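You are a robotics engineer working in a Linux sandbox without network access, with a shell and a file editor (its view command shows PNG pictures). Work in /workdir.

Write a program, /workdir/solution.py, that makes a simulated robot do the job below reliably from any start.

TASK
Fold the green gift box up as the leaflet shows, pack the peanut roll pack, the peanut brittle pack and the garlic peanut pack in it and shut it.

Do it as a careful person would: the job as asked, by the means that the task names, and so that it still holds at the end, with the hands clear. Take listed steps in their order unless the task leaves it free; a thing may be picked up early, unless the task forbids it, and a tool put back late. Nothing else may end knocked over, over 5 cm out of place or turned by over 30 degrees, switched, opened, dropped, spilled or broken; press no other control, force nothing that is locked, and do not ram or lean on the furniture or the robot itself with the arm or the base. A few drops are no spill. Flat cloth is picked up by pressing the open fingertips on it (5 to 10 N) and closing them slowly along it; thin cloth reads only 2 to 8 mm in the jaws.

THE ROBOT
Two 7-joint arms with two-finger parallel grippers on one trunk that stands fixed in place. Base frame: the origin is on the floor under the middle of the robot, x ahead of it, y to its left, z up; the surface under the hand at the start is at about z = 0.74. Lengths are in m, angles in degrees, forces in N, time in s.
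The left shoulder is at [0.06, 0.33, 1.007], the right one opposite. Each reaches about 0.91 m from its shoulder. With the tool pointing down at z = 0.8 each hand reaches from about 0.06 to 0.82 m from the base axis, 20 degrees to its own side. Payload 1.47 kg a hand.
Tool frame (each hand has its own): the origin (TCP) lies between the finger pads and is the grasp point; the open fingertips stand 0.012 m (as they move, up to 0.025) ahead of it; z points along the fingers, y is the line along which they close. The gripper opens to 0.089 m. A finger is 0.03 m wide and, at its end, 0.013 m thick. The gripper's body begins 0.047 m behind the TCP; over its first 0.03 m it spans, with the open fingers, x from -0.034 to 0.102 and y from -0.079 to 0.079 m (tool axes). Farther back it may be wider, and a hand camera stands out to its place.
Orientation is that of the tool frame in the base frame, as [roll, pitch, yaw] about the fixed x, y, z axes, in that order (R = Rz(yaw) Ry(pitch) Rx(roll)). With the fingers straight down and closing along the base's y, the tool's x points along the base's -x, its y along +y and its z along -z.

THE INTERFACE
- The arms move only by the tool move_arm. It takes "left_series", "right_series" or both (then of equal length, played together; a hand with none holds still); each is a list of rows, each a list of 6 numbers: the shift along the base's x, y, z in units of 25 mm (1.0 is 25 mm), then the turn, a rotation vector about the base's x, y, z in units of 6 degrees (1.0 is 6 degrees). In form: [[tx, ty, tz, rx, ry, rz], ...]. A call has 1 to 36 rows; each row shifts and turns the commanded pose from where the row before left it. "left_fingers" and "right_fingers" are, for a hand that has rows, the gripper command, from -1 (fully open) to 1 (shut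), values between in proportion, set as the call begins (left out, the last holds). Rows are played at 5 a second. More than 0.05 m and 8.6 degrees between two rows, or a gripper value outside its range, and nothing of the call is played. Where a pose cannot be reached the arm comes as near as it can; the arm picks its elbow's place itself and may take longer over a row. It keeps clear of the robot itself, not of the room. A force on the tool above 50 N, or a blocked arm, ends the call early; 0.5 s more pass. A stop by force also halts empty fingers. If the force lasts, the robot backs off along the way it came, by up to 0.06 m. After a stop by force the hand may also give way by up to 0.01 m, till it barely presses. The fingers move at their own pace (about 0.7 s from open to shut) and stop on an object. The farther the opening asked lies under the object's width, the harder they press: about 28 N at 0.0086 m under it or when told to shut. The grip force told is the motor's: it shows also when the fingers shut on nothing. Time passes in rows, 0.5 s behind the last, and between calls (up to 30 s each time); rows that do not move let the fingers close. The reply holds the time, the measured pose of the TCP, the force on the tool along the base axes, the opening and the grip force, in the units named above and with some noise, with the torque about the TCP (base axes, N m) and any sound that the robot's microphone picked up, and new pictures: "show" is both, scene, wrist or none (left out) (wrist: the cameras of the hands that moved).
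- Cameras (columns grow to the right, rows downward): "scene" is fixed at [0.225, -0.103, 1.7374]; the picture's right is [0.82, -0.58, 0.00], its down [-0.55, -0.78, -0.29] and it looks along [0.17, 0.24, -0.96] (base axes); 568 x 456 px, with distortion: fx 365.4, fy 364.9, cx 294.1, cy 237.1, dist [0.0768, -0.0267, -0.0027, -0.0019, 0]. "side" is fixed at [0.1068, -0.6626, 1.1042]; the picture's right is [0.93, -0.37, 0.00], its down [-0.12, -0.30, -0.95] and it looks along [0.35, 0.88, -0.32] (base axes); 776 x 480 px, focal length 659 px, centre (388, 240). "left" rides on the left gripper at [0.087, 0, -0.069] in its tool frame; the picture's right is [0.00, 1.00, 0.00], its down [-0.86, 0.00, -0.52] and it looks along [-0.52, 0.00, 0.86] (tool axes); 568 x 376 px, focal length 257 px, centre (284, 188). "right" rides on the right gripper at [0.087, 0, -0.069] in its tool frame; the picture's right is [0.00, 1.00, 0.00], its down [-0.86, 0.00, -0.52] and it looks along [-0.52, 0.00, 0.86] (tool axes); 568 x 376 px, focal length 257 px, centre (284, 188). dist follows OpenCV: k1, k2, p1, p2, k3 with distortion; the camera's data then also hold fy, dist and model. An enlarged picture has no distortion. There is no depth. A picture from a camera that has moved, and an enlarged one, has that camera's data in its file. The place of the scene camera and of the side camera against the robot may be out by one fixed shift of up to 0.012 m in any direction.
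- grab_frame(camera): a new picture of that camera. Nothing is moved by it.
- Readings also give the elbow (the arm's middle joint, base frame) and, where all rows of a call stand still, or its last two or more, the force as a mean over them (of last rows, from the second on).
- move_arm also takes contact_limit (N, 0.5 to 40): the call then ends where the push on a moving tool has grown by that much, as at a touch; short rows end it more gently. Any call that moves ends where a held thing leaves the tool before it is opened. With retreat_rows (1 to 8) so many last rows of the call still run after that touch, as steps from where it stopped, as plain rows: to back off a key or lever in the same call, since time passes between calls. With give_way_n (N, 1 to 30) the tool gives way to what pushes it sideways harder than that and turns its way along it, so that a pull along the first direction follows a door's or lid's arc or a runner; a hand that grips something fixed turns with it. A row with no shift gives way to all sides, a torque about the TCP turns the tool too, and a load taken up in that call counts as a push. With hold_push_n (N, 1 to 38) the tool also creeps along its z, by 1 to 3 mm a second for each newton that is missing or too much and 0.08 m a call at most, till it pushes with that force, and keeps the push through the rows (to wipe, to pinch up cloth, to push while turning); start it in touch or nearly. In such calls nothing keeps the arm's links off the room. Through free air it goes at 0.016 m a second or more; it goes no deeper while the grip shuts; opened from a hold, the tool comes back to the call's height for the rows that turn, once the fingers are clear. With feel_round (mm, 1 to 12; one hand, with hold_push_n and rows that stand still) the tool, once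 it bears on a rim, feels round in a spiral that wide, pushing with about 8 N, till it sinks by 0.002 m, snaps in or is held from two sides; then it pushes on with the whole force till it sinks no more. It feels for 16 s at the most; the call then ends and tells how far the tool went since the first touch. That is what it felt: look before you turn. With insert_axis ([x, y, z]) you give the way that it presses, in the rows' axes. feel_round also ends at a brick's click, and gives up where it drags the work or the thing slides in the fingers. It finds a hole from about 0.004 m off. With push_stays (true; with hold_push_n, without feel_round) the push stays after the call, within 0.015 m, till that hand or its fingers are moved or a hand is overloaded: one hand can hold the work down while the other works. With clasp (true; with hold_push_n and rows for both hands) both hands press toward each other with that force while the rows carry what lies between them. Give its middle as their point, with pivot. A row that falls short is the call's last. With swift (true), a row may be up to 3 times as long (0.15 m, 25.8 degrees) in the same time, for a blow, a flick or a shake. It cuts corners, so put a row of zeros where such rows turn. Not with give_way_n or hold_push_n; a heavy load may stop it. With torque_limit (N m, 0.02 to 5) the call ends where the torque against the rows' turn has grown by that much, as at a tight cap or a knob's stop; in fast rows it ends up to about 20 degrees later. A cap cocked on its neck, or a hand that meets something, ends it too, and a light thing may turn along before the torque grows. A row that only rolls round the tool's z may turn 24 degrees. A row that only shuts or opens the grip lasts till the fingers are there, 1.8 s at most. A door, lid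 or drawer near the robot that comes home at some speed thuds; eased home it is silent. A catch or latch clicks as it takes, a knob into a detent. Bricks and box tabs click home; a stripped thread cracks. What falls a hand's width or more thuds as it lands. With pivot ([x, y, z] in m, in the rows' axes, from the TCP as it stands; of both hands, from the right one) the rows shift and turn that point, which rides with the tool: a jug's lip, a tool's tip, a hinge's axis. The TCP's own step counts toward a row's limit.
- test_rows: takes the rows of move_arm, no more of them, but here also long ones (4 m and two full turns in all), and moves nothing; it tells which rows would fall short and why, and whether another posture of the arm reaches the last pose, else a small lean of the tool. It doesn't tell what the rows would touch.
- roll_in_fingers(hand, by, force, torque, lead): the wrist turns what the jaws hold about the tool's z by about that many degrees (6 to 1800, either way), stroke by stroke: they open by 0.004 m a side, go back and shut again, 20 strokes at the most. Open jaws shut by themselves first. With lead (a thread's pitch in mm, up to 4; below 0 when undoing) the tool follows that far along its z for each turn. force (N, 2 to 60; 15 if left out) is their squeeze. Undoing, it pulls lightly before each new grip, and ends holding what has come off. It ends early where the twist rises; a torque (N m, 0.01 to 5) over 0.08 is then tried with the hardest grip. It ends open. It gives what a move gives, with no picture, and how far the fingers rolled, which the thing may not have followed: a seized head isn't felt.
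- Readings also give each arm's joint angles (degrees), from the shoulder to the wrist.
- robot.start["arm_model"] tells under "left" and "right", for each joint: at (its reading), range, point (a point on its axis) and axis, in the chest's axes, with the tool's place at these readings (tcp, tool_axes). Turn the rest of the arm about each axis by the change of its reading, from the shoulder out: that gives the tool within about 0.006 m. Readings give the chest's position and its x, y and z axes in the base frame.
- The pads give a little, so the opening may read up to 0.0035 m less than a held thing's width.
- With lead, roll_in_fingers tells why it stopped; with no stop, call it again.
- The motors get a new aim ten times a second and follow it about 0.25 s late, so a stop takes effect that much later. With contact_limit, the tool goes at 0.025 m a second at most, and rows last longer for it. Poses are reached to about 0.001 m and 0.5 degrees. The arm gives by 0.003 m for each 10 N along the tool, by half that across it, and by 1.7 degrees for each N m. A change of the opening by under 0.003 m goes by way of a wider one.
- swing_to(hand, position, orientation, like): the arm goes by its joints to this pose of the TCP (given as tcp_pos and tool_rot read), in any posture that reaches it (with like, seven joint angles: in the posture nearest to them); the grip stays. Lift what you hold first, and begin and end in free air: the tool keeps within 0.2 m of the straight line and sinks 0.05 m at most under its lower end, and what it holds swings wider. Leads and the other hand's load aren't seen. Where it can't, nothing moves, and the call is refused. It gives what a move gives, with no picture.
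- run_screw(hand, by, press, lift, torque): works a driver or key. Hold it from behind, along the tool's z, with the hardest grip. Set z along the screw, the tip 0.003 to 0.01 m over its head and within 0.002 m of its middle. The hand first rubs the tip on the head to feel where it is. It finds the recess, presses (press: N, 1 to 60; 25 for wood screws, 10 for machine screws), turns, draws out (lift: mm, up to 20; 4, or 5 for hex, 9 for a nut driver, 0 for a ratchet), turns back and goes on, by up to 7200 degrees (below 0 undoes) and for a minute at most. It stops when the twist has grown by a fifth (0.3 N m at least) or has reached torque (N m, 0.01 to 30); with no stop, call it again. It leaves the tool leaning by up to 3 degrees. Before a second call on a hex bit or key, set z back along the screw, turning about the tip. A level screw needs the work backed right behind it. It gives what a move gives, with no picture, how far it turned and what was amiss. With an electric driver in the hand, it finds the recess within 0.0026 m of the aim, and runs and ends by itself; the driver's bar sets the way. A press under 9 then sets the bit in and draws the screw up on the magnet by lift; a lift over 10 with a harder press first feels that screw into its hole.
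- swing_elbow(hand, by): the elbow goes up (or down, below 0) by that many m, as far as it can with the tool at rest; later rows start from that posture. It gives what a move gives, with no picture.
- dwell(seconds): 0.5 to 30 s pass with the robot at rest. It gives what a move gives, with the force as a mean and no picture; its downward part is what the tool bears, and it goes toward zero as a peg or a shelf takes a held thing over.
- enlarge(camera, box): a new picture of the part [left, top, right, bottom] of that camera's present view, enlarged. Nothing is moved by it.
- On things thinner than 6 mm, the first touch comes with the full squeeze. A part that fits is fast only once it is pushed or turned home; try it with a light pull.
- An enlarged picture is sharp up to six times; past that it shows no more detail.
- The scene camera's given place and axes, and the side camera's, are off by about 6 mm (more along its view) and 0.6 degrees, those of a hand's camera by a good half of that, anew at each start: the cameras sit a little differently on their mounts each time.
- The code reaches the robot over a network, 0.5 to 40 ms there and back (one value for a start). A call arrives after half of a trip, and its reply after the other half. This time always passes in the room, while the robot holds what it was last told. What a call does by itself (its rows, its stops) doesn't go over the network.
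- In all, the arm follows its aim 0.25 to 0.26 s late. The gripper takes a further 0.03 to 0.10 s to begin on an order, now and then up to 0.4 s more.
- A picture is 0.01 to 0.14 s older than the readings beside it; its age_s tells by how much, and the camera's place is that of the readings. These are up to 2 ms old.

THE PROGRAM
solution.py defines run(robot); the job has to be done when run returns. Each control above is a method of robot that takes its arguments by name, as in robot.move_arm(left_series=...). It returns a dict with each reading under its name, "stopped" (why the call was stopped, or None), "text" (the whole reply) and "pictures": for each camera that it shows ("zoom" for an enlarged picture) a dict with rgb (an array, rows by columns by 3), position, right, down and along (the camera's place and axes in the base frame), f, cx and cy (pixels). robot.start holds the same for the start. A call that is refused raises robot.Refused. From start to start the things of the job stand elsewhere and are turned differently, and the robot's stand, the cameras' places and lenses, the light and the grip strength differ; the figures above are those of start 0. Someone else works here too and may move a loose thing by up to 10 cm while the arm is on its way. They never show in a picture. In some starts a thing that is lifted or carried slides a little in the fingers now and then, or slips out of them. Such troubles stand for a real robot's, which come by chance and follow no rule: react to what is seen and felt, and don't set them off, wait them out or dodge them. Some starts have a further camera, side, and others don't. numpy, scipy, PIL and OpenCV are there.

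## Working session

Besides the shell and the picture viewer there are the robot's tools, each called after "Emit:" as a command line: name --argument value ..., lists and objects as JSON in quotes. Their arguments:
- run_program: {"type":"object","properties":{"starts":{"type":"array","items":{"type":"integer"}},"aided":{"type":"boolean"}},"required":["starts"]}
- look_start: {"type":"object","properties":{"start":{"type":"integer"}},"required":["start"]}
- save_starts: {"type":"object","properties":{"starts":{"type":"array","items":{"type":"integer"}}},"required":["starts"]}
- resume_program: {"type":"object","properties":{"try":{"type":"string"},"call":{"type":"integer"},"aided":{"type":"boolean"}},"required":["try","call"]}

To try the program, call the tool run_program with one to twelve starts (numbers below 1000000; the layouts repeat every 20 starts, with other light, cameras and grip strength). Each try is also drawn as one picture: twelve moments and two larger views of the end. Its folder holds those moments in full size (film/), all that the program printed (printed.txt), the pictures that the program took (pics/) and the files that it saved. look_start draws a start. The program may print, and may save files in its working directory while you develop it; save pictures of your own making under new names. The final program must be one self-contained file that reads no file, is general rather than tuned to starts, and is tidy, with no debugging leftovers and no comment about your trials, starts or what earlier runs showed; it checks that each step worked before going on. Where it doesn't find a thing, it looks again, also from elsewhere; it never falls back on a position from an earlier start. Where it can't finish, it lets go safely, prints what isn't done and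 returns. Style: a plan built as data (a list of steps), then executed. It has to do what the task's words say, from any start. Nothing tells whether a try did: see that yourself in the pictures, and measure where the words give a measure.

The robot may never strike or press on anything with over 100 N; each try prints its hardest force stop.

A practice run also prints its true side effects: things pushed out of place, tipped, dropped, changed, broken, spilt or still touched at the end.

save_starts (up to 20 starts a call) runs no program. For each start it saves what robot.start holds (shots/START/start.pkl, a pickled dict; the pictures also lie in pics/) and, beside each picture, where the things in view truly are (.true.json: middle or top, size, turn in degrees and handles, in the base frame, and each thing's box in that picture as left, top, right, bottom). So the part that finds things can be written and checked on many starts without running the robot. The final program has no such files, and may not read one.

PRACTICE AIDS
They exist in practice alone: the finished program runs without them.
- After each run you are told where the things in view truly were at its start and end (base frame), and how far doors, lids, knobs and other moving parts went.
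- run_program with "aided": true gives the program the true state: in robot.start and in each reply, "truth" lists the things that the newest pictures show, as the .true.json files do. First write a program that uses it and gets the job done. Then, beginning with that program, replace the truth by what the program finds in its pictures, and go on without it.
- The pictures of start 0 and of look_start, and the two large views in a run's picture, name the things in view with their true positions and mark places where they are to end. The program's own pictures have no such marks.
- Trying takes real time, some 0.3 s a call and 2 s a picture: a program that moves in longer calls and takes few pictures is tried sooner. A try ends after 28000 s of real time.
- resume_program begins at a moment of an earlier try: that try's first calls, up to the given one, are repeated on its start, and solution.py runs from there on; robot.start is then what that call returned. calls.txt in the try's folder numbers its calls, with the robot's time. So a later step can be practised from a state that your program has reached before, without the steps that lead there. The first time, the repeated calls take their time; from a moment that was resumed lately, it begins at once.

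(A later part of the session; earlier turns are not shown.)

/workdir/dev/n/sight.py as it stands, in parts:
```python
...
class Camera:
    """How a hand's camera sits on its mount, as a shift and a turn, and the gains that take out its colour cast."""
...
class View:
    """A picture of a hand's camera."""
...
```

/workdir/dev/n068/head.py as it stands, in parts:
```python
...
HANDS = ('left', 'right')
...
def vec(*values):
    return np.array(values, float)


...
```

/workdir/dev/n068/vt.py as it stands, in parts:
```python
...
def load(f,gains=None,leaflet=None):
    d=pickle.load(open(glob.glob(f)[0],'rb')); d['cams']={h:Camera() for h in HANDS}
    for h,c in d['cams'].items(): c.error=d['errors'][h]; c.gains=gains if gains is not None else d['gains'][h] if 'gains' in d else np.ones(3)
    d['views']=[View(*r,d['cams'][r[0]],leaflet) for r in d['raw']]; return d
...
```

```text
truly, at the end (base frame, m): green gift box middle [0.503, 0.034, 0.741], turned -87.0 degrees; peanut roll pack middle [0.504, 0.08, 0.752], turned 6.0 degrees; green gift box inside top [0.507, 0.035, 0.742], turned -87.0 degrees; peanut brittle pack middle [0.511, 0.02, 0.752], turned 3.0 degrees; garlic peanut pack middle [0.512, -0.019, 0.762], turned 3.0 degrees; green gift box left wall top middle [0.498, 0.126, 0.798], turned to 87.2 degrees (shut 90.0, open 0.0); green gift box right wall top middle [0.509, -0.057, 0.798], turned to 87.2 degrees (shut 90.0, open 0.0); gift box leaflet middle [0.772, 0.197, 0.873], turned -91.0 degrees; green gift box left back ear middle [0.53, 0.127, 0.77], turned to 89.4 degrees (shut 90.0, open 0.0); green gift box left lid wing middle [0.503, 0.12, 0.775], turned to 89.8 degrees (shut 90.0, open 0.0); green gift box lid middle [0.509, 0.035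, 0.796], turned to 96.4 degrees (shut 90.0, open 0.0); green gift box left inner wall middle [0.498, 0.123, 0.77], turned to 92.1 degrees (shut 90.0, open 0.0); green gift box left outer wall middle [0.498, 0.128, 0.77], turned to 89.5 degrees (shut 90.0, open 0.0); green gift box front wall middle [0.451, 0.031, 0.769], turned to 91.0 degrees (shut 90.0, open 0.0); green gift box right front ear middle [0.479, -0.058, 0.767], turned to 89.5 degrees (shut 90.0, open 0.0); green gift box tuck flap middle [0.454, 0.031, 0.768], turned to 82.7 degrees (shut 90.0, open 0.0)
truly, parts that move: green gift box front wall turns from 90 (shut) to 0 (open) degrees: 0 at the start, 0 to 148.3 on the way, 91 at the end; green gift box back wall turns from 90 (shut) to 0 (open) degrees: -0 at the start, -0.1 to 151.7 on the way, 85.8 at the end; green gift box left outer wall turns from 90 (shut) to 0 (open) degrees: -0 at the start, -0.2 to 92.8 on the way, 89.5 at the end; green gift box left front ear turns from 90 (shut) to 0 (open) degrees: -0 at the start, -8.8 to 145.4 on the way, 89.5 at the end; green gift box right outer wall turns from 90 (shut) to 0 (open) degrees: -0 at the start, -0.6 to 90.5 on the way, 89.6 at the end; green gift box right front ear turns from 90 (shut) to 0 (open) degrees: -0 at the start, -8.8 to 148.6 on the way, 89.5 at the end; green gift box left wall top turns from 90 (shut) to 0 (open) degrees: 0 at the start, -2.9 to 88.7 on the way, 87.2 at the end; green gift box left back ear turns from 90 (shut) to 0 (open) degrees: 0 at the start, -14.1 to 154.9 on the way, 89.4 at the end
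Trying to push the packs together: the fingers do not get down beside the packs.
Trying to push the packs together: the fingers do not get down beside the packs.
The box is folded, packed and shut.

start 1011: the program ran to its end; ended at 1143 s after 549 calls; force stops 0; side effects: none; picture: runs/069_start1011/film.png
truly, at the start (base frame, m): green gift box middle [0.377, 0.042, 0.741], turned -56.0 degrees; peanut roll pack middle [0.581, -0.271, 0.754], turned 102.0 degrees; green gift box inside top [0.38, 0.044, 0.742], turned -56.0 degrees; peanut brittle pack middle [0.5, -0.286, 0.754], turned 99.0 degrees; garlic peanut pack middle [0.42, -0.301, 0.754], turned 96.0 degrees; green gift box back wall middle [0.445, 0.087, 0.741], turned to -0.0 degrees (shut 90.0, open 0.0); snack tray middle [0.5, -0.286, 0.746], turned 100.0 degrees; green gift box front wall middle [0.309, -0.003, 0.741], turned to 0.0 degrees (shut 90.0, open 0.0); green gift box right outer wall middle [0.444, -0.06, 0.741], turned to -0.0 degrees (shut 90.0, open 0.0); green gift box right back ear middle [0.507, -0.009, 0.741], turned to 0.0 degrees (shut 90.0, open 0.0); green gift box right front ear middle [0.373, -0.098, 0.741], turned to -0.0 degrees (shut 90.0, open 0.0); green gift box left outer wall middle [0.309, 0.143, 0.741], turned to -0.0 degrees (shut 90.0, open 0.0); green gift box right wall top middle [0.461, -0.085, 0.741], turned to 0.0 degrees (shut 90.0, open 0.0); green gift box left back ear middle [0.38, 0.182, 0.741], turned to 0.0 degrees (shut 90.0, open 0.0); green gift box left front ear middle [0.246, 0.093, 0.741], turned to -0.0 degrees (shut 90.0, open 0.0); green gift box lid middle [0.512, 0.132, 0.741], turned to -0.0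 degrees (shut 90.0, open 0.0)
truly, at the end (base frame, m): green gift box middle [0.471, 0.044, 0.741], turned -84.0 degrees; peanut roll pack middle [0.476, 0.09, 0.752], turned -173.0 degrees; green gift box inside top [0.475, 0.045, 0.742], turned -84.0 degrees; peanut brittle pack middle [0.48, 0.028, 0.752], turned -175.0 degrees; garlic peanut pack middle [0.484, -0.009, 0.762], turned 5.0 degrees; green gift box left wall top middle [0.461, 0.135, 0.798], turned to 86.1 degrees (shut 90.0, open 0.0); green gift box right wall top middle [0.481, -0.047, 0.798], turned to 84.6 degrees (shut 90.0, open 0.0); green gift box left back ear middle [0.493, 0.138, 0.77], turned to 89.4 degrees (shut 90.0, open 0.0); green gift box left lid wing middle [0.466, 0.13, 0.775], turned to 89.0 degrees (shut 90.0, open 0.0); green gift box lid middle [0.476, 0.045, 0.796], turned to 96.6 degrees (shut 90.0, open 0.0); green gift box front wall middle [0.416, 0.038, 0.769], turned to 85.9 degrees (shut 90.0, open 0.0); green gift box left inner wall middle [0.461, 0.132, 0.77], turned to 93.1 degrees (shut 90.0, open 0.0); green gift box left outer wall middle [0.461, 0.137, 0.77], turned to 89.5 degrees (shut 90.0, open 0.0); green gift box right front ear middle [0.449, -0.05, 0.769], turned to 89.4 degrees (shut 90.0, open 0.0); green gift box tuck flap middle [0.422, 0.039, 0.768], turned to 82.4 degrees (shut 90.0, open 0.0); green gift box back wall middle [0.526, 0.05, 0.77], turned to 85.7 degrees (shut 90.0, open 0.0)
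truly, parts that move: green gift box back wall turns from 90 (shut) to 0 (open) degrees: -0 at the start, -0.1 to 150.7 on the way, 85.7 at the end; green gift box front wall turns from 90 (shut) to 0 (open) degrees: 0 at the start, 0 to 149.1 on the way, 85.9 at the end; green gift box right outer wall turns from 90 (shut) to 0 (open) degrees: -0 at the start, -0.2 to 90.5 on the way, 89.5 at the end; green gift box right back ear turns from 90 (shut) to 0 (open) degrees: 0 at the start, -13.5 to 154 on the way, 89.4 at the end; green gift box right front ear turns from 90 (shut) to 0 (open) degrees: -0 at the start, -10.1 to 152.6 on the way, 89.4 at the end; green gift box left outer wall turns from 90 (shut) to 0 (open) degrees: -0 at the start, -0.1 to 93 on the way, 89.5 at the end; green gift box right wall top turns from 90 (shut) to 0 (open) degrees: 0 at the start, -2.9 to 87.4 on the way, 84.6 at the end; green gift box left back ear turns from 90 (shut) to 0 (open) degrees: 0 at the start, -13.5 to 147.7 on the way, 89.4 at the end
Trying to push the packs together: the fingers do not get down beside the packs.
Trying to push the packs together: the fingers do not get down beside the packs.
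Trying to put the garlic pack in the box: the garlic pack is not between the fingers.
Trying to put the garlic pack in the box: the garlic pack is not between the fingers.
The box is folded, packed and shut.
```

```bash
cd /workdir; ls runs/069_start1000 runs/069_start1000/film; sed -n 370,440p runs/069_start1000/calls.txt | awk '{printf "%s %s(+%.1f) %s; ", $1,$2,$2-p,$4; p=$2}'; echo; ls runs/069_start1005/pics | head -40 | tr '\n' ' '
```

```text
runs/069_start1000:
calls.txt
film
film.png
pics
printed.txt
solution.py

runs/069_start1000/film:
00_0s.png
01_45s.png
02_82s.png
03_119s.png
04_179s.png
05_256s.png
06_404s.png
07_560s.png
08_730s.png
09_853s.png
10_998s.png
11_1143s.png
370 794.2(+794.2) move_arm; 371 801.6(+7.4) move_arm; 372 803.9(+2.3) move_arm; 373 805.1(+1.2) move_arm; 374 808.6(+3.5) move_arm; 375 810.0(+1.4) move_arm; 376 810.9(+0.9) move_arm; 377 813.1(+2.2) move_arm; 378 815.2(+2.1) move_arm; 379 816.8(+1.6) move_arm; 380 818.6(+1.8) swing_to; 381 818.6(+0.0) grab_frame; 382 818.7(+0.1) grab_frame; 383 821.6(+2.9) move_arm; 384 823.7(+2.1) move_arm; 385 823.8(+0.1) grab_frame; 386 827.2(+3.4) swing_to; 387 828.7(+1.5) move_arm; 388 830.5(+1.8) move_arm; 389 830.5(+0.0) grab_frame; 390 831.7(+1.2) move_arm; 391 833.9(+2.2) move_arm; 392 835.0(+1.1) move_arm; 393 837.4(+2.4) move_arm; 394 844.7(+7.3) move_arm; 395 846.5(+1.8) move_arm; 396 847.6(+1.1) move_arm; 397 851.1(+3.5) move_arm; 398 852.7(+1.6) move_arm; 399 853.6(+0.9) move_arm; 400 855.8(+2.2) move_arm; 401 858.0(+2.2) move_arm; 402 859.7(+1.7) move_arm; 403 861.7(+2.0) swing_to; 404 861.7(+0.0) grab_frame; 405 861.8(+0.1) grab_frame; 406 865.1(+3.3) move_arm; 407 867.6(+2.5) move_arm; 408 870.8(+3.2) move_arm; 409 873.9(+3.1) move_arm; 410 876.0(+2.1) move_arm; 411 878.3(+2.3) move_arm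; 412 879.1(+0.8) move_arm; 413 879.9(+0.8) swing_to; 414 880.0(+0.1) grab_frame; 415 880.1(+0.1) grab_frame; 416 882.1(+2.0) move_arm; 417 883.9(+1.8) move_arm; 418 887.0(+3.1) move_arm; 419 890.1(+3.1) move_arm; 420 892.0(+1.9) move_arm; 421 895.1(+3.1) move_arm; 422 896.7(+1.6) move_arm; 423 898.4(+1.7) swing_to; 424 898.4(+0.0) grab_frame; 425 898.5(+0.1) grab_frame; 426 900.9(+2.4) move_arm; 427 903.6(+2.7) move_arm; 428 903.6(+0.0) grab_frame; 429 907.0(+3.4) swing_to; 430 908.9(+1.9) move_arm; 431 910.6(+1.7) move_arm; 432 910.7(+0.1) grab_frame; 433 911.9(+1.2) move_arm; 434 914.0(+2.1) move_arm; 435 915.0(+1.0) move_arm; 436 917.3(+2.3) move_arm; 437 924.7(+7.4) move_arm; 438 926.2(+1.5) move_arm; 439 927.4(+1.2) move_arm; 440 930.4(+3.0) move_arm; 
000_left.json 000_left.png 000_right.json 000_right.png 000_scene.json 000_scene.png 000_side.json 000_side.png 005_left.json 005_left.png 006_right.json 006_right.png 011_left.json 011_left.png 012_right.json 012_right.png 018_left.json 018_left.png 019_right.json 019_right.png 023_left.json 023_left.png 024_right.json 024_right.png 029_left.json 029_left.png 030_right.json 030_right.png 036_left.json 036_left.png 037_right.json 037_right.png 041_left.json 041_left.png 042_right.json 042_right.png 047_left.json 047_left.png 048_right.json 048_right.png 
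```

View /workdir/runs/069_start1008/film.png

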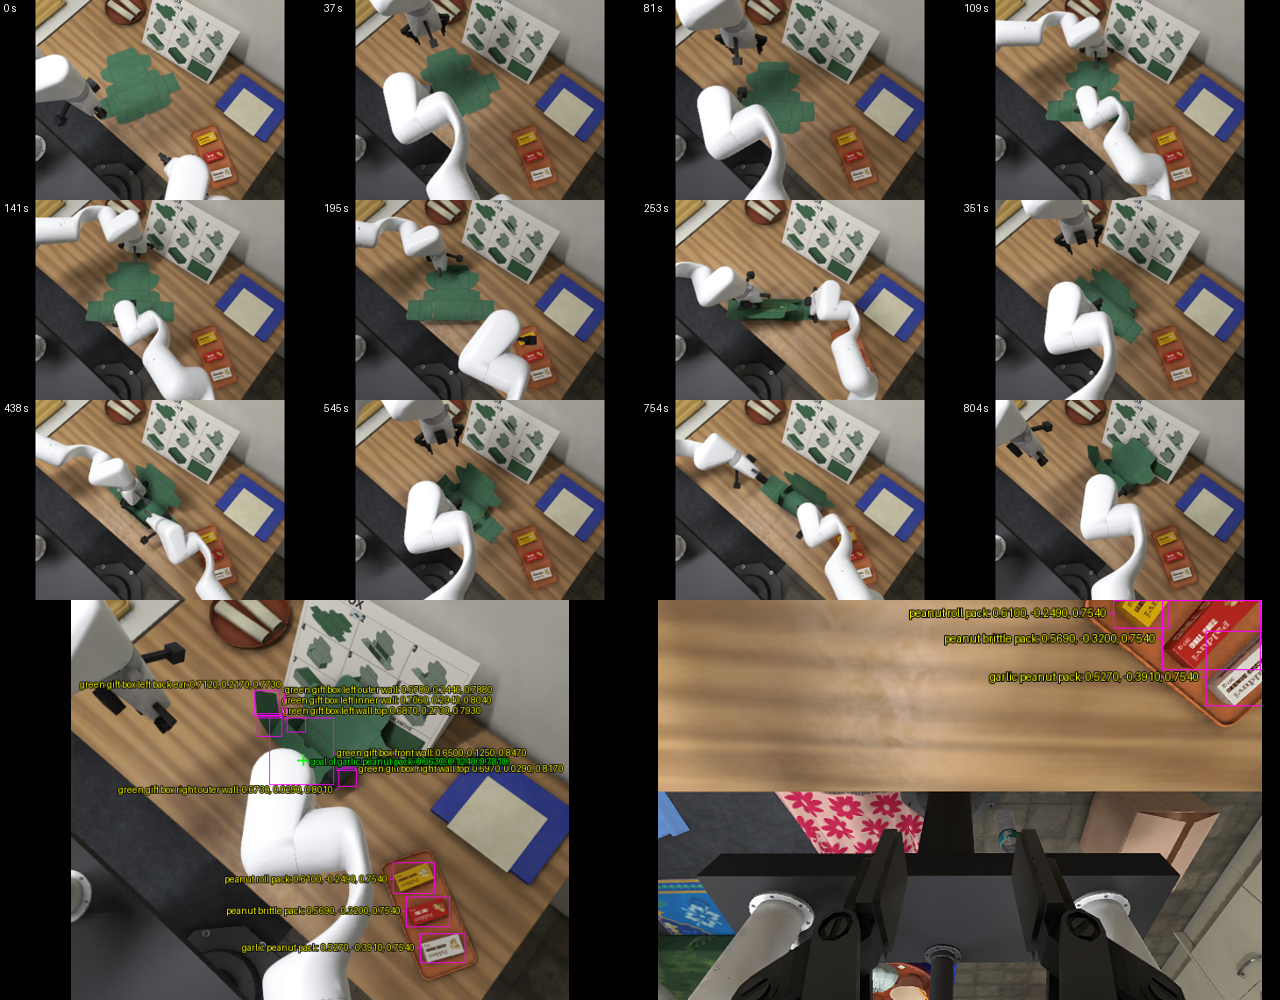

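```bash
cd /workdir; cat runs/069_start1005/pics/005_left.json; cat dev/n/vt.py; python3 - <<'EOF'
import cv2,numpy as np,glob
fs=sorted(glob.glob('runs/069_start1005/pics/*_[lr]*.png'))[2:8]
ims=[cv2.imread(f) for f in fs]
cv2.imwrite('v/m.png',np.vstack([np.hstack(ims[:3]),np.hstack(ims[3:])]))
EOF
tail -48 runs/069_start1008/calls.txt | awk '{printf "%s %s(+%.1f) %s; ", $1,$2,$2-p,$4; p=$2}'; ls runs/069_start1008/pics/*.png | tail -14 | xargs -n1 basename | tr '\n' ' '
```

```text
{"position": [0.337, 0.2965, 1.1526], "right": [-0.2626, 0.9648, 0.0096], "down": [0.8281, 0.2202, 0.5155], "along": [0.4953, 0.1432, -0.8568], "f": 257.4, "cx": 284.0, "cy": 188.0, "age_s": 0.042}# dev: offline vision tests on k*.pk2
import sys,glob,pickle,time,re,numpy as np,cv2
D='/workdir/dev/n/'
exec(''.join(open(D+f).read() for f in ('head.py','rig.py','shape.py','folds.py','place.py','sight.py','job.py')))
np.set_printoptions(precision=2,suppress=True,linewidth=220)
def load(f,gains=None,leaflet=None):
    d=pickle.load(open(glob.glob(f)[0],'rb')); d['cams']={h:Camera() for h in HANDS}
    for h,c in d['cams'].items(): c.error=d['errors'][h]; c.gains=gains if gains is not None else d['gains'][h] if 'gains' in d else np.ones(3)
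    d['views']=[View(*r,d['cams'][r[0]],leaflet) for r in d['raw']]; return d
def draw(v,state,reach=3,k=2):
    im=cv2.resize(np.clip(v.colours,0,255).astype('u1')[...,::-1],None,fx=k,fy=k,interpolation=cv2.INTER_CUBIC)
    for poly in np.split((v.pixels(CORNERS.at(state))+.5)*k-.5,CORNERS.breaks): cv2.polylines(im,[np.round(poly*16).astype('i4')],True,(255,0,255),1,cv2.LINE_AA,4)
    w,o,e,fo=v.outline(state,reach); p=v.pixels(RIM.at(state))[w]
    for a,b,g in zip(e,p,fo): cv2.circle(im,tuple(np.round((((a if g else b)+.5)*k-.5)*16).astype(int).tolist()),20,(0,255,255) if g else (0,0,255),-1,cv2.LINE_AA,4)
    return im
def topview(V,free,step=.0035):
    X,Y=np.meshgrid(np.arange(.9,.12,-step),np.arange(.65,-.55,-step),indexing='ij'); P=np.stack([X,Y,X*0+TABLE],-1); acc=0; n=0
    for v in V:
        px=v.pixels(P); w=sample(v.clear,px)[...,None]*1.; acc=acc+w*np.stack([sample(v.colours[...,k],px) for k in (2,1,0)],-1); n=n+w
    im=(acc/np.maximum(n,1)).astype('u1'); F=ndimage.map_coordinates(free*1.,[(X-.1)/.005,(Y+.6)/.005],order=1)>.5
    im[F^ndimage.binary_erosion(F)]=(255,255,0); return im
def tile(ims,c,out='/workdir/v/m.png'):
    ims=list(ims)+[ims[0]*0]*(-len(ims)%c); cv2.imwrite(out,np.vstack([np.hstack(ims[i:i+c]) for i in range(0,len(ims),c)]))
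309 694.6(+694.6) move_arm; 310 695.8(+1.2) move_arm; 311 696.9(+1.1) move_arm; 312 699.2(+2.3) move_arm; 313 700.1(+0.9) move_arm; 314 702.0(+1.9) move_arm; 315 703.5(+1.5) move_arm; 316 705.3(+1.8) move_arm; 317 707.6(+2.3) move_arm; 318 709.9(+2.3) move_arm; 319 709.9(+0.0) grab_frame; 320 709.9(+0.0) grab_frame; 321 713.7(+3.8) swing_to; 322 716.0(+2.3) move_arm; 323 718.4(+2.4) move_arm; 324 720.0(+1.6) move_arm; 325 721.1(+1.1) move_arm; 326 722.9(+1.8) move_arm; 327 724.2(+1.3) move_arm; 328 725.8(+1.6) move_arm; 329 728.1(+2.3) move_arm; 330 729.9(+1.8) move_arm; 331 732.4(+2.5) swing_to; 332 732.5(+0.1) grab_frame; 333 732.5(+0.0) grab_frame; 334 738.3(+5.8) swing_to; 335 740.7(+2.4) move_arm; 336 743.2(+2.5) move_arm; 337 744.5(+1.3) move_arm; 338 746.4(+1.9) move_arm; 339 749.6(+3.2) move_arm; 340 753.5(+3.9) move_arm; 341 755.6(+2.1) move_arm; 342 758.4(+2.8) move_arm; 343 760.2(+1.8) move_arm; 344 765.3(+5.1) swing_to; 345 765.3(+0.0) grab_frame; 346 765.4(+0.1) grab_frame; 347 768.2(+2.8) move_arm; 348 772.2(+4.0) swing_to; 349 772.2(+0.0) grab_frame; 350 772.2(+0.0) grab_frame; 351 783.8(+11.6) move_arm; 352 787.0(+3.2) swing_to; 353 790.8(+3.8) swing_to; 354 790.9(+0.1) grab_frame; 355 790.9(+0.0) grab_frame; 356 804.5(+13.6) move_arm; 297_left.png 298_right.png 324_left.png 325_right.png 365_left.png 366_right.png 379_left.png 380_right.png 393_left.png 394_right.png 397_left.png 398_right.png 402_left.png 403_right.png 
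```

View /workdir/v/m.png

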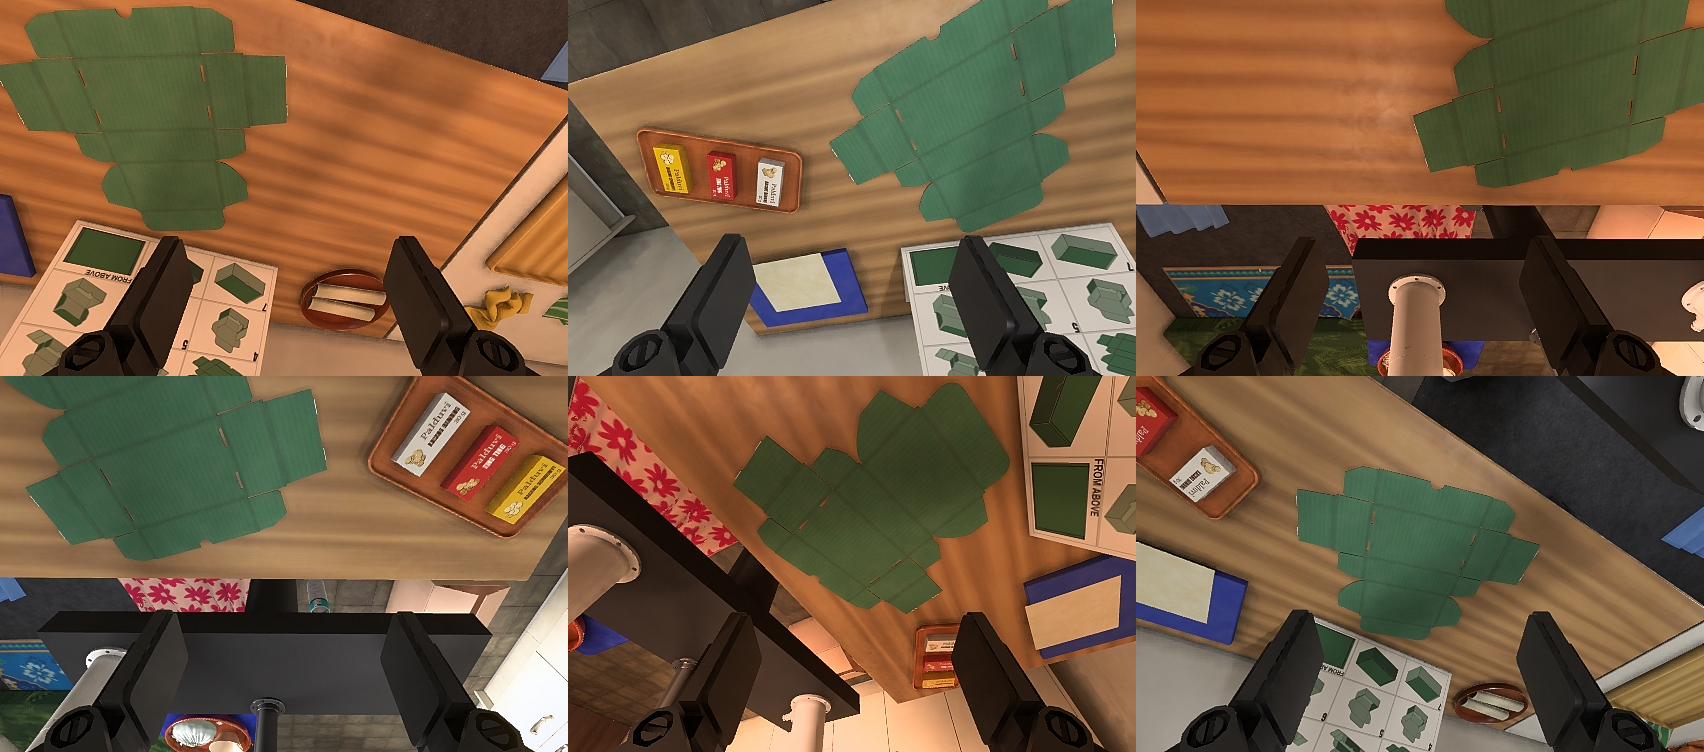

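```bash
cd /workdir; ls runs/069_start1008/film; python3 - <<'EOF'
import cv2,numpy as np,glob
D='runs/069_start1008/'
f=cv2.imread(D+'film/10_754s.png'); print(f.shape)
h,w=f.shape[:2]
c=cv2.resize(f[int(h*.15):int(h*.75),int(w*.15):int(w*.75)],(852,684),interpolation=cv2.INTER_CUBIC)
ims=[cv2.imread(D+'pics/'+n+'.png') for n in('365_left','366_right','379_left','380_right')]
g=np.vstack([np.hstack(ims[:2]),np.hstack(ims[2:])])
cv2.imwrite('v/m.png',np.hstack([np.vstack([c,np.zeros((68,852,3),'u1')]),g]))
EOF
sed -n 255,345p runs/069_start1008/calls.txt | awk '{printf "%s(+%.1f)%s ", $1,$2-p,substr($4,1,1); p=$2}'; echo; echo; sed -n 215,320p runs/069_start1009/calls.txt | awk '{printf "%s(+%.1f)%s ", $1,$2-p,substr($4,1,1); p=$2}'
```

```text
00_0s.png
01_37s.png
02_81s.png
03_109s.png
04_141s.png
05_195s.png
06_253s.png
07_351s.png
08_438s.png
09_545s.png
10_754s.png
11_804s.png
(400, 640, 3)
255(+590.2)g 256(+4.9)s 257(+4.3)s 258(+1.9)m 259(+2.1)m 260(+1.4)s 261(+1.1)m 262(+1.9)m 263(+0.7)m 264(+1.3)m 265(+1.3)m 266(+0.9)m 267(+1.0)m 268(+0.7)m 269(+4.1)m 270(+1.7)m 271(+1.3)m 272(+1.2)m 273(+1.1)m 274(+1.4)m 275(+2.4)m 276(+2.0)m 277(+2.0)m 278(+3.3)s 279(+4.6)s 280(+0.0)g 281(+0.0)g 282(+3.8)m 283(+2.7)m 284(+2.1)m 285(+4.0)m 286(+0.9)m 287(+0.7)m 288(+0.9)m 289(+0.9)m 290(+1.2)m 291(+3.2)m 292(+4.6)m 293(+1.3)m 294(+2.0)m 295(+1.9)m 296(+2.8)m 297(+0.7)m 298(+1.8)m 299(+1.3)m 300(+1.1)m 301(+2.8)m 302(+1.4)m 303(+5.5)m 304(+1.5)m 305(+1.7)m 306(+0.7)m 307(+1.7)m 308(+1.3)m 309(+1.3)m 310(+1.2)m 311(+1.1)m 312(+2.3)m 313(+0.9)m 314(+1.9)m 315(+1.5)m 316(+1.8)m 317(+2.3)m 318(+2.3)m 319(+0.0)g 320(+0.0)g 321(+3.8)s 322(+2.3)m 323(+2.4)m 324(+1.6)m 325(+1.1)m 326(+1.8)m 327(+1.3)m 328(+1.6)m 329(+2.3)m 330(+1.8)m 331(+2.5)s 332(+0.1)g 333(+0.0)g 334(+5.8)s 335(+2.4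)m 336(+2.5)m 337(+1.3)m 338(+1.9)m 339(+3.2)m 340(+3.9)m 341(+2.1)m 342(+2.8)m 343(+1.8)m 344(+5.1)s 345(+0.0)g 

215(+496.9)s 216(+1.2)m 217(+2.1)m 218(+1.7)m 219(+4.7)m 220(+1.8)m 221(+1.3)m 222(+1.3)m 223(+1.7)m 224(+2.3)m 225(+1.8)m 226(+1.5)m 227(+4.3)m 228(+1.7)m 229(+2.9)m 230(+3.0)m 231(+1.8)m 232(+2.6)s 233(+0.0)g 234(+0.1)g 235(+5.0)s 236(+4.1)s 237(+1.7)m 238(+2.2)m 239(+1.4)s 240(+1.1)m 241(+1.9)m 242(+1.3)m 243(+1.4)m 244(+0.9)m 245(+0.9)m 246(+0.9)m 247(+4.1)m 248(+1.8)m 249(+1.1)m 250(+1.1)m 251(+1.2)m 252(+1.3)m 253(+2.4)m 254(+1.9)m 255(+1.5)m 256(+3.2)s 257(+4.5)s 258(+0.1)g 259(+0.0)g 260(+3.6)m 261(+1.9)m 262(+1.9)m 263(+4.0)m 264(+0.9)m 265(+0.7)m 266(+0.9)m 267(+0.9)m 268(+1.3)m 269(+2.5)m 270(+4.1)m 271(+1.1)m 272(+1.6)m 273(+1.0)m 274(+1.3)m 275(+1.1)m 276(+2.1)m 277(+1.5)m 278(+1.7)m 279(+1.5)m 280(+2.3)m 281(+1.0)m 282(+1.7)m 283(+1.5)m 284(+1.7)m 285(+2.4)m 286(+2.1)m 287(+2.3)s 288(+0.0)g 289(+0.0)g 290(+5.8)s 291(+1.7)m 292(+1.7)m 293(+1.4)m 294(+1.6)m 295(+4.6)m 296(+2.5)m 297(+4.1)m 298(+1.1)m 299(+1.2)m 300(+1.3)m 301(+1.3)m 302(+2.1)m 303(+1.5)m 304(+1.7)m 305(+1.9)m 306(+1.1)m 307(+2.0)m 308(+0.9)m 309(+2.2)m 310(+2.4)m 311(+2.2)m 312(+5.4)s 313(+0.0)g 314(+0.1)g 315(+4.4)s 316(+2.3)m 317(+1.5)m 318(+1.5)m 319(+1.1)m 320(+2.1)m 
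```

View /workdir/v/m.png

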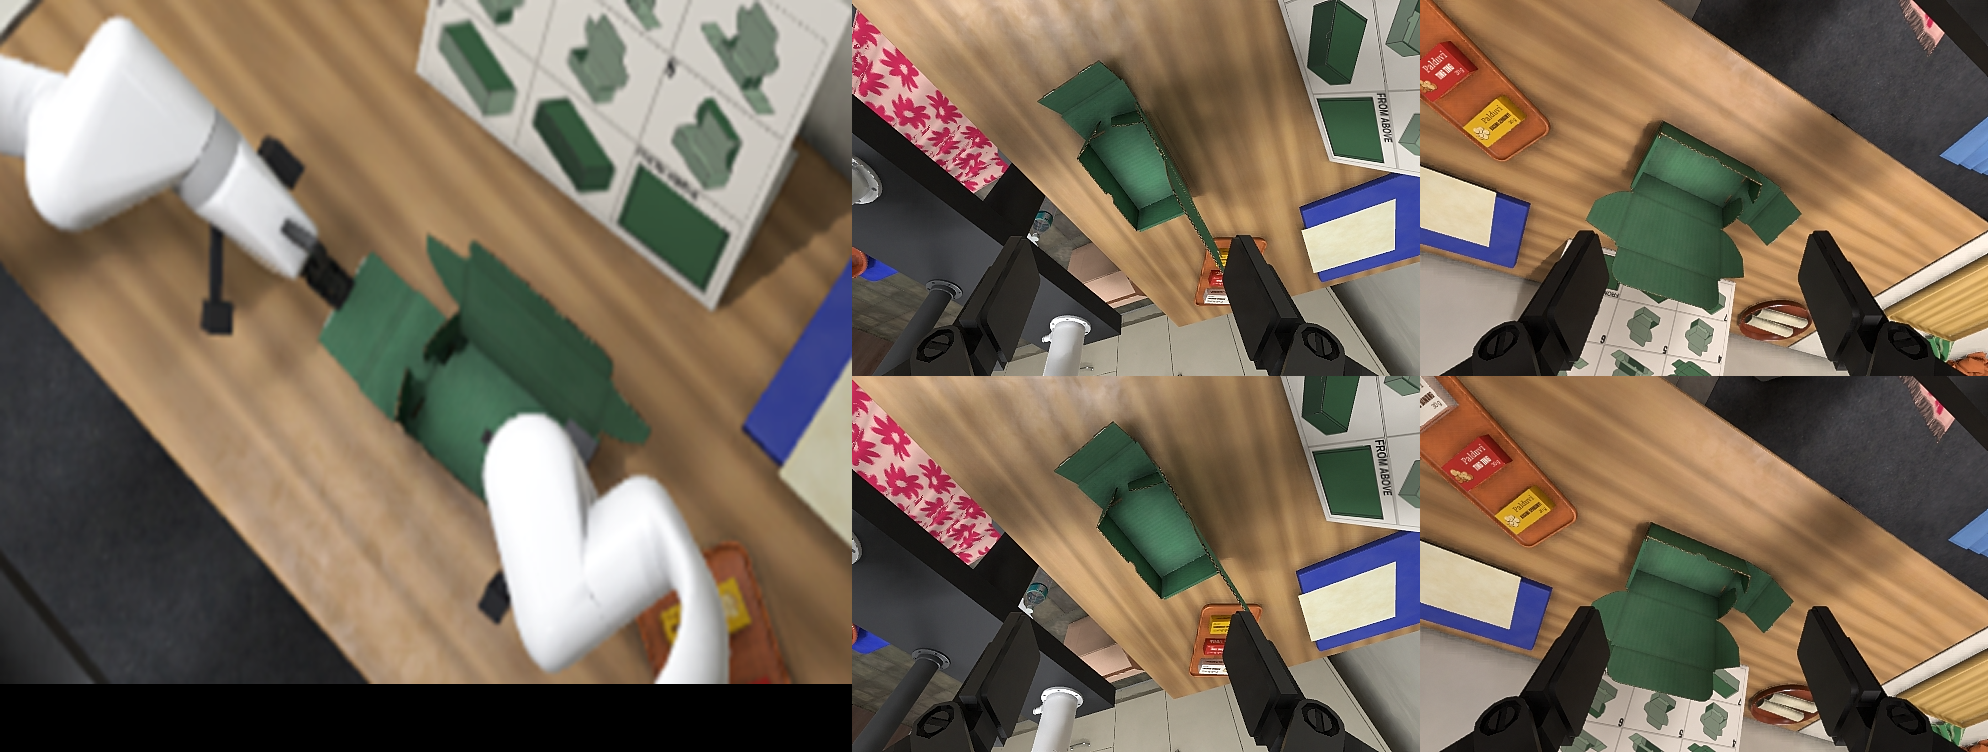

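```bash
cd /workdir; cat > /tmp/t.py <<'EOF'
exec(open('dev/n/vt.py').read())
import json
# raw survey pictures of every start run so far
data={}
for f in sorted(glob.glob('runs/06*/k*_survey.pk2')):
    d=pickle.load(open(f,'rb')); data[f.split('start')[1].split('/')[0]]=d['raw']
for r in sorted(glob.glob('runs/069_*')):
    raw=[]
    for f in sorted(glob.glob(r+'/pics/*_[lr]*.png'))[2:8]:
        j=json.load(open(f[:-3]+'json')); p={k:np.array(v) if isinstance(v,list) else v for k,v in j.items()}; p['rgb']=cv2.imread(f)[...,::-1].copy()
        A=np.array([p['right'],p['down'],p['along']]); T=np.array([[0,1,0],[-.857,0,-.515],[-.515,0,.857]]); R=A.T@T
        raw.append((f.split('_')[-1][:-4],p,(p['position']-R@vec(.087,0,-.069),R),.0889))
    data[r.split('start')[1]]=raw
pickle.dump(data,open('dev/n/surveys.pk','wb'))
print(len(data))
rows=[]
for s,raw in data.items():
    for h in HANDS:
        V=[View(*r,Camera(),None) for r in raw if r[0]==h]
        c=np.concatenate([v.colours[v.green>.5] for v in V]); m=np.median(c,axis=0)
        rows.append((m[0]/m[1],m[2]/m[1],m[1],len(c)/len(V)/V[0].green.size,s,h))
rows.sort()
for r in rows[:5]+rows[-10:]: print('%.2f %.2f %.0f %.2f %s %s'%r)
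a=np.array([r[:3] for r in rows]); print(a.mean(0),a.std(0),a.min(0),a.max(0))
EOF
python3 /tmp/t.py
```

```text
47
0.60 0.79 118 0.14 34 right
0.62 0.78 96 0.19 49 left
0.62 0.80 122 0.19 46 right
0.62 0.78 105 0.22 50 left
0.62 0.74 134 0.20 58 right
0.69 0.72 114 0.21 47 left
0.69 0.73 104 0.21 52 left
0.69 0.74 111 0.15 48 right
0.69 0.75 115 0.18 66 right
0.69 0.70 104 0.19 23 right
0.70 0.71 79 0.15 22 right
0.71 0.71 96 0.22 22 left
0.72 0.72 104 0.17 52 right
0.73 0.70 113 0.15 53 left
0.84 0.59 87 0.01 1005 left
[  0.66   0.73 107.88] [ 0.03  0.03 11.49] [ 0.6   0.59 72.87] [  0.84   0.8  134.11]
```

Emit:
save_starts --starts '[500,501,502,503,504,505,506,507,508,509,510,511,512,513,514,515,516,517,518,519]'

```text
shots/500: start.pkl, pics/000_scene.true.json, pics/000_right.true.json, pics/000_left.true.json, pics/000_side.true.json
shots/501: start.pkl, pics/000_scene.true.json, pics/000_right.true.json, pics/000_left.true.json, pics/000_side.true.json
shots/502: start.pkl, pics/000_scene.true.json, pics/000_right.true.json, pics/000_left.true.json, pics/000_side.true.json
shots/503: start.pkl, pics/000_scene.true.json, pics/000_right.true.json, pics/000_left.true.json, pics/000_side.true.json
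shots/504: start.pkl, pics/000_scene.true.json, pics/000_right.true.json, pics/000_left.true.json, pics/000_side.true.json
shots/505: start.pkl, pics/000_scene.true.json, pics/000_right.true.json, pics/000_left.true.json, pics/000_side.true.json
shots/506: start.pkl, pics/000_scene.true.json, pics/000_right.true.json, pics/000_left.true.json, pics/000_side.true.json
shots/507: start.pkl, pics/000_scene.true.json, pics/000_right.true.json, pics/000_left.true.json, pics/000_side.true.json
shots/508: start.pkl, pics/000_scene.true.json, pics/000_right.true.json, pics/000_left.true.json, pics/000_side.true.json
shots/509: start.pkl, pics/000_scene.true.json, pics/000_right.true.json, pics/000_left.true.json, pics/000_side.true.json
shots/510: start.pkl, pics/000_scene.true.json, pics/000_right.true.json, pics/000_left.true.json, pics/000_side.true.json
shots/511: start.pkl, pics/000_scene.true.json, pics/000_right.true.json, pics/000_left.true.json, pics/000_side.true.json
shots/512: start.pkl, pics/000_scene.true.json, pics/000_right.true.json, pics/000_left.true.json, pics/000_side.true.json
shots/513: start.pkl, pics/000_scene.true.json, pics/000_right.true.json, pics/000_left.true.json, pics/000_side.true.json
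shots/514: start.pkl, pics/000_scene.true.json, pics/000_right.true.json, pics/000_left.true.json, pics/000_side.true.json
shots/515: start.pkl, pics/000_scene.true.json, pics/000_right.true.json, pics/000_left.true.json, pics/000_side.true.json
shots/516: start.pkl, pics/000_scene.true.json, pics/000_right.true.json, pics/000_left.true.json, pics/000_side.true.json
shots/517: start.pkl, pics/000_scene.true.json, pics/000_right.true.json, pics/000_left.true.json, pics/000_side.true.json
shots/518: start.pkl, pics/000_scene.true.json, pics/000_right.true.json, pics/000_left.true.json, pics/000_side.true.json
shots/519: start.pkl, pics/000_scene.true.json, pics/000_right.true.json, pics/000_left.true.json, pics/000_side.true.json
```

Emit:
save_starts --starts '[520,521,522,523,524,525,526,527,528,529,530,531,532,533,534,535,536,537,538,539]'

```text
shots/520: start.pkl, pics/000_scene.true.json, pics/000_right.true.json, pics/000_left.true.json, pics/000_side.true.json
shots/521: start.pkl, pics/000_scene.true.json, pics/000_right.true.json, pics/000_left.true.json, pics/000_side.true.json
shots/522: start.pkl, pics/000_scene.true.json, pics/000_right.true.json, pics/000_left.true.json, pics/000_side.true.json
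shots/523: start.pkl, pics/000_scene.true.json, pics/000_right.true.json, pics/000_left.true.json, pics/000_side.true.json
shots/524: start.pkl, pics/000_scene.true.json, pics/000_right.true.json, pics/000_left.true.json, pics/000_side.true.json
shots/525: start.pkl, pics/000_scene.true.json, pics/000_right.true.json, pics/000_left.true.json, pics/000_side.true.json
shots/526: start.pkl, pics/000_scene.true.json, pics/000_right.true.json, pics/000_left.true.json, pics/000_side.true.json
shots/527: start.pkl, pics/000_scene.true.json, pics/000_right.true.json, pics/000_left.true.json, pics/000_side.true.json
shots/528: start.pkl, pics/000_scene.true.json, pics/000_right.true.json, pics/000_left.true.json, pics/000_side.true.json
shots/529: start.pkl, pics/000_scene.true.json, pics/000_right.true.json, pics/000_left.true.json, pics/000_side.true.json
shots/530: start.pkl, pics/000_scene.true.json, pics/000_right.true.json, pics/000_left.true.json, pics/000_side.true.json
shots/531: start.pkl, pics/000_scene.true.json, pics/000_right.true.json, pics/000_left.true.json, pics/000_side.true.json
shots/532: start.pkl, pics/000_scene.true.json, pics/000_right.true.json, pics/000_left.true.json, pics/000_side.true.json
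shots/533: start.pkl, pics/000_scene.true.json, pics/000_right.true.json, pics/000_left.true.json, pics/000_side.true.json
shots/534: start.pkl, pics/000_scene.true.json, pics/000_right.true.json, pics/000_left.true.json, pics/000_side.true.json
shots/535: start.pkl, pics/000_scene.true.json, pics/000_right.true.json, pics/000_left.true.json, pics/000_side.true.json
shots/536: start.pkl, pics/000_scene.true.json, pics/000_right.true.json, pics/000_left.true.json, pics/000_side.true.json
shots/537: start.pkl, pics/000_scene.true.json, pics/000_right.true.json, pics/000_left.true.json, pics/000_side.true.json
shots/538: start.pkl, pics/000_scene.true.json, pics/000_right.true.json, pics/000_left.true.json, pics/000_side.true.json
shots/539: start.pkl, pics/000_scene.true.json, pics/000_right.true.json, pics/000_left.true.json, pics/000_side.true.json
```

Emit:
save_starts --starts '[540,541,542,543,544,545,546,547,548,549,550,551,552,553,554,555,556,557,558,559]'

```text
shots/540: start.pkl, pics/000_scene.true.json, pics/000_right.true.json, pics/000_left.true.json, pics/000_side.true.json
shots/541: start.pkl, pics/000_scene.true.json, pics/000_right.true.json, pics/000_left.true.json, pics/000_side.true.json
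shots/542: start.pkl, pics/000_scene.true.json, pics/000_right.true.json, pics/000_left.true.json, pics/000_side.true.json
shots/543: start.pkl, pics/000_scene.true.json, pics/000_right.true.json, pics/000_left.true.json, pics/000_side.true.json
shots/544: start.pkl, pics/000_scene.true.json, pics/000_right.true.json, pics/000_left.true.json, pics/000_side.true.json
shots/545: start.pkl, pics/000_scene.true.json, pics/000_right.true.json, pics/000_left.true.json, pics/000_side.true.json
shots/546: start.pkl, pics/000_scene.true.json, pics/000_right.true.json, pics/000_left.true.json, pics/000_side.true.json
shots/547: start.pkl, pics/000_scene.true.json, pics/000_right.true.json, pics/000_left.true.json, pics/000_side.true.json
shots/548: start.pkl, pics/000_scene.true.json, pics/000_right.true.json, pics/000_left.true.json, pics/000_side.true.json
shots/549: start.pkl, pics/000_scene.true.json, pics/000_right.true.json, pics/000_left.true.json, pics/000_side.true.json
shots/550: start.pkl, pics/000_scene.true.json, pics/000_right.true.json, pics/000_left.true.json, pics/000_side.true.json
shots/551: start.pkl, pics/000_scene.true.json, pics/000_right.true.json, pics/000_left.true.json, pics/000_side.true.json
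shots/552: start.pkl, pics/000_scene.true.json, pics/000_right.true.json, pics/000_left.true.json, pics/000_side.true.json
shots/553: start.pkl, pics/000_scene.true.json, pics/000_right.true.json, pics/000_left.true.json, pics/000_side.true.json
shots/554: start.pkl, pics/000_scene.true.json, pics/000_right.true.json, pics/000_left.true.json, pics/000_side.true.json
shots/555: start.pkl, pics/000_scene.true.json, pics/000_right.true.json, pics/000_left.true.json, pics/000_side.true.json
shots/556: start.pkl, pics/000_scene.true.json, pics/000_right.true.json, pics/000_left.true.json, pics/000_side.true.json
shots/557: start.pkl, pics/000_scene.true.json, pics/000_right.true.json, pics/000_left.true.json, pics/000_side.true.json
shots/558: start.pkl, pics/000_scene.true.json, pics/000_right.true.json, pics/000_left.true.json, pics/000_side.true.json
shots/559: start.pkl, pics/000_scene.true.json, pics/000_right.true.json, pics/000_left.true.json, pics/000_side.true.json
```

Emit:
save_starts --starts '[560,561,562,563,564,565,566,567,568,569,570,571,572,573,574,575,576,577,578,579]'

```text
shots/560: start.pkl, pics/000_scene.true.json, pics/000_right.true.json, pics/000_left.true.json, pics/000_side.true.json
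shots/561: start.pkl, pics/000_scene.true.json, pics/000_right.true.json, pics/000_left.true.json, pics/000_side.true.json
shots/562: start.pkl, pics/000_scene.true.json, pics/000_right.true.json, pics/000_left.true.json, pics/000_side.true.json
shots/563: start.pkl, pics/000_scene.true.json, pics/000_right.true.json, pics/000_left.true.json, pics/000_side.true.json
shots/564: start.pkl, pics/000_scene.true.json, pics/000_right.true.json, pics/000_left.true.json, pics/000_side.true.json
shots/565: start.pkl, pics/000_scene.true.json, pics/000_right.true.json, pics/000_left.true.json, pics/000_side.true.json
shots/566: start.pkl, pics/000_scene.true.json, pics/000_right.true.json, pics/000_left.true.json, pics/000_side.true.json
shots/567: start.pkl, pics/000_scene.true.json, pics/000_right.true.json, pics/000_left.true.json, pics/000_side.true.json
shots/568: start.pkl, pics/000_scene.true.json, pics/000_right.true.json, pics/000_left.true.json, pics/000_side.true.json
shots/569: start.pkl, pics/000_scene.true.json, pics/000_right.true.json, pics/000_left.true.json, pics/000_side.true.json
shots/570: start.pkl, pics/000_scene.true.json, pics/000_right.true.json, pics/000_left.true.json, pics/000_side.true.json
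shots/571: start.pkl, pics/000_scene.true.json, pics/000_right.true.json, pics/000_left.true.json, pics/000_side.true.json
shots/572: start.pkl, pics/000_scene.true.json, pics/000_right.true.json, pics/000_left.true.json, pics/000_side.true.json
shots/573: start.pkl, pics/000_scene.true.json, pics/000_right.true.json, pics/000_left.true.json, pics/000_side.true.json
shots/574: start.pkl, pics/000_scene.true.json, pics/000_right.true.json, pics/000_left.true.json, pics/000_side.true.json
shots/575: start.pkl, pics/000_scene.true.json, pics/000_right.true.json, pics/000_left.true.json, pics/000_side.true.json
shots/576: start.pkl, pics/000_scene.true.json, pics/000_right.true.json, pics/000_left.true.json, pics/000_side.true.json
shots/577: start.pkl, pics/000_scene.true.json, pics/000_right.true.json, pics/000_left.true.json, pics/000_side.true.json
shots/578: start.pkl, pics/000_scene.true.json, pics/000_right.true.json, pics/000_left.true.json, pics/000_side.true.json
shots/579: start.pkl, pics/000_scene.true.json, pics/000_right.true.json, pics/000_left.true.json, pics/000_side.true.json
```

```bash
cd /workdir; cat > /tmp/t.py <<'EOF'
import cv2,glob,numpy as np,os
fs=[f for s in sorted(os.listdir('shots'),key=int) if int(s)>=500 for f in (f'shots/{s}/pics/000_left.png',f'shots/{s}/pics/000_right.png')]
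ims=[]
for f in fs:
    im=cv2.resize(cv2.imread(f),(120,80),interpolation=cv2.INTER_AREA); cv2.putText(im,f.split('/')[1],(1,10),0,.35,(255,255,255),1); ims.append(im)
c=16; ims+=[ims[0]*0]*(-len(ims)%c)
cv2.imwrite('v/m.png',np.vstack([np.hstack(ims[i:i+c]) for i in range(0,len(ims),c)]))
EOF
python3 /tmp/t.py
```

```text
(no output)
```

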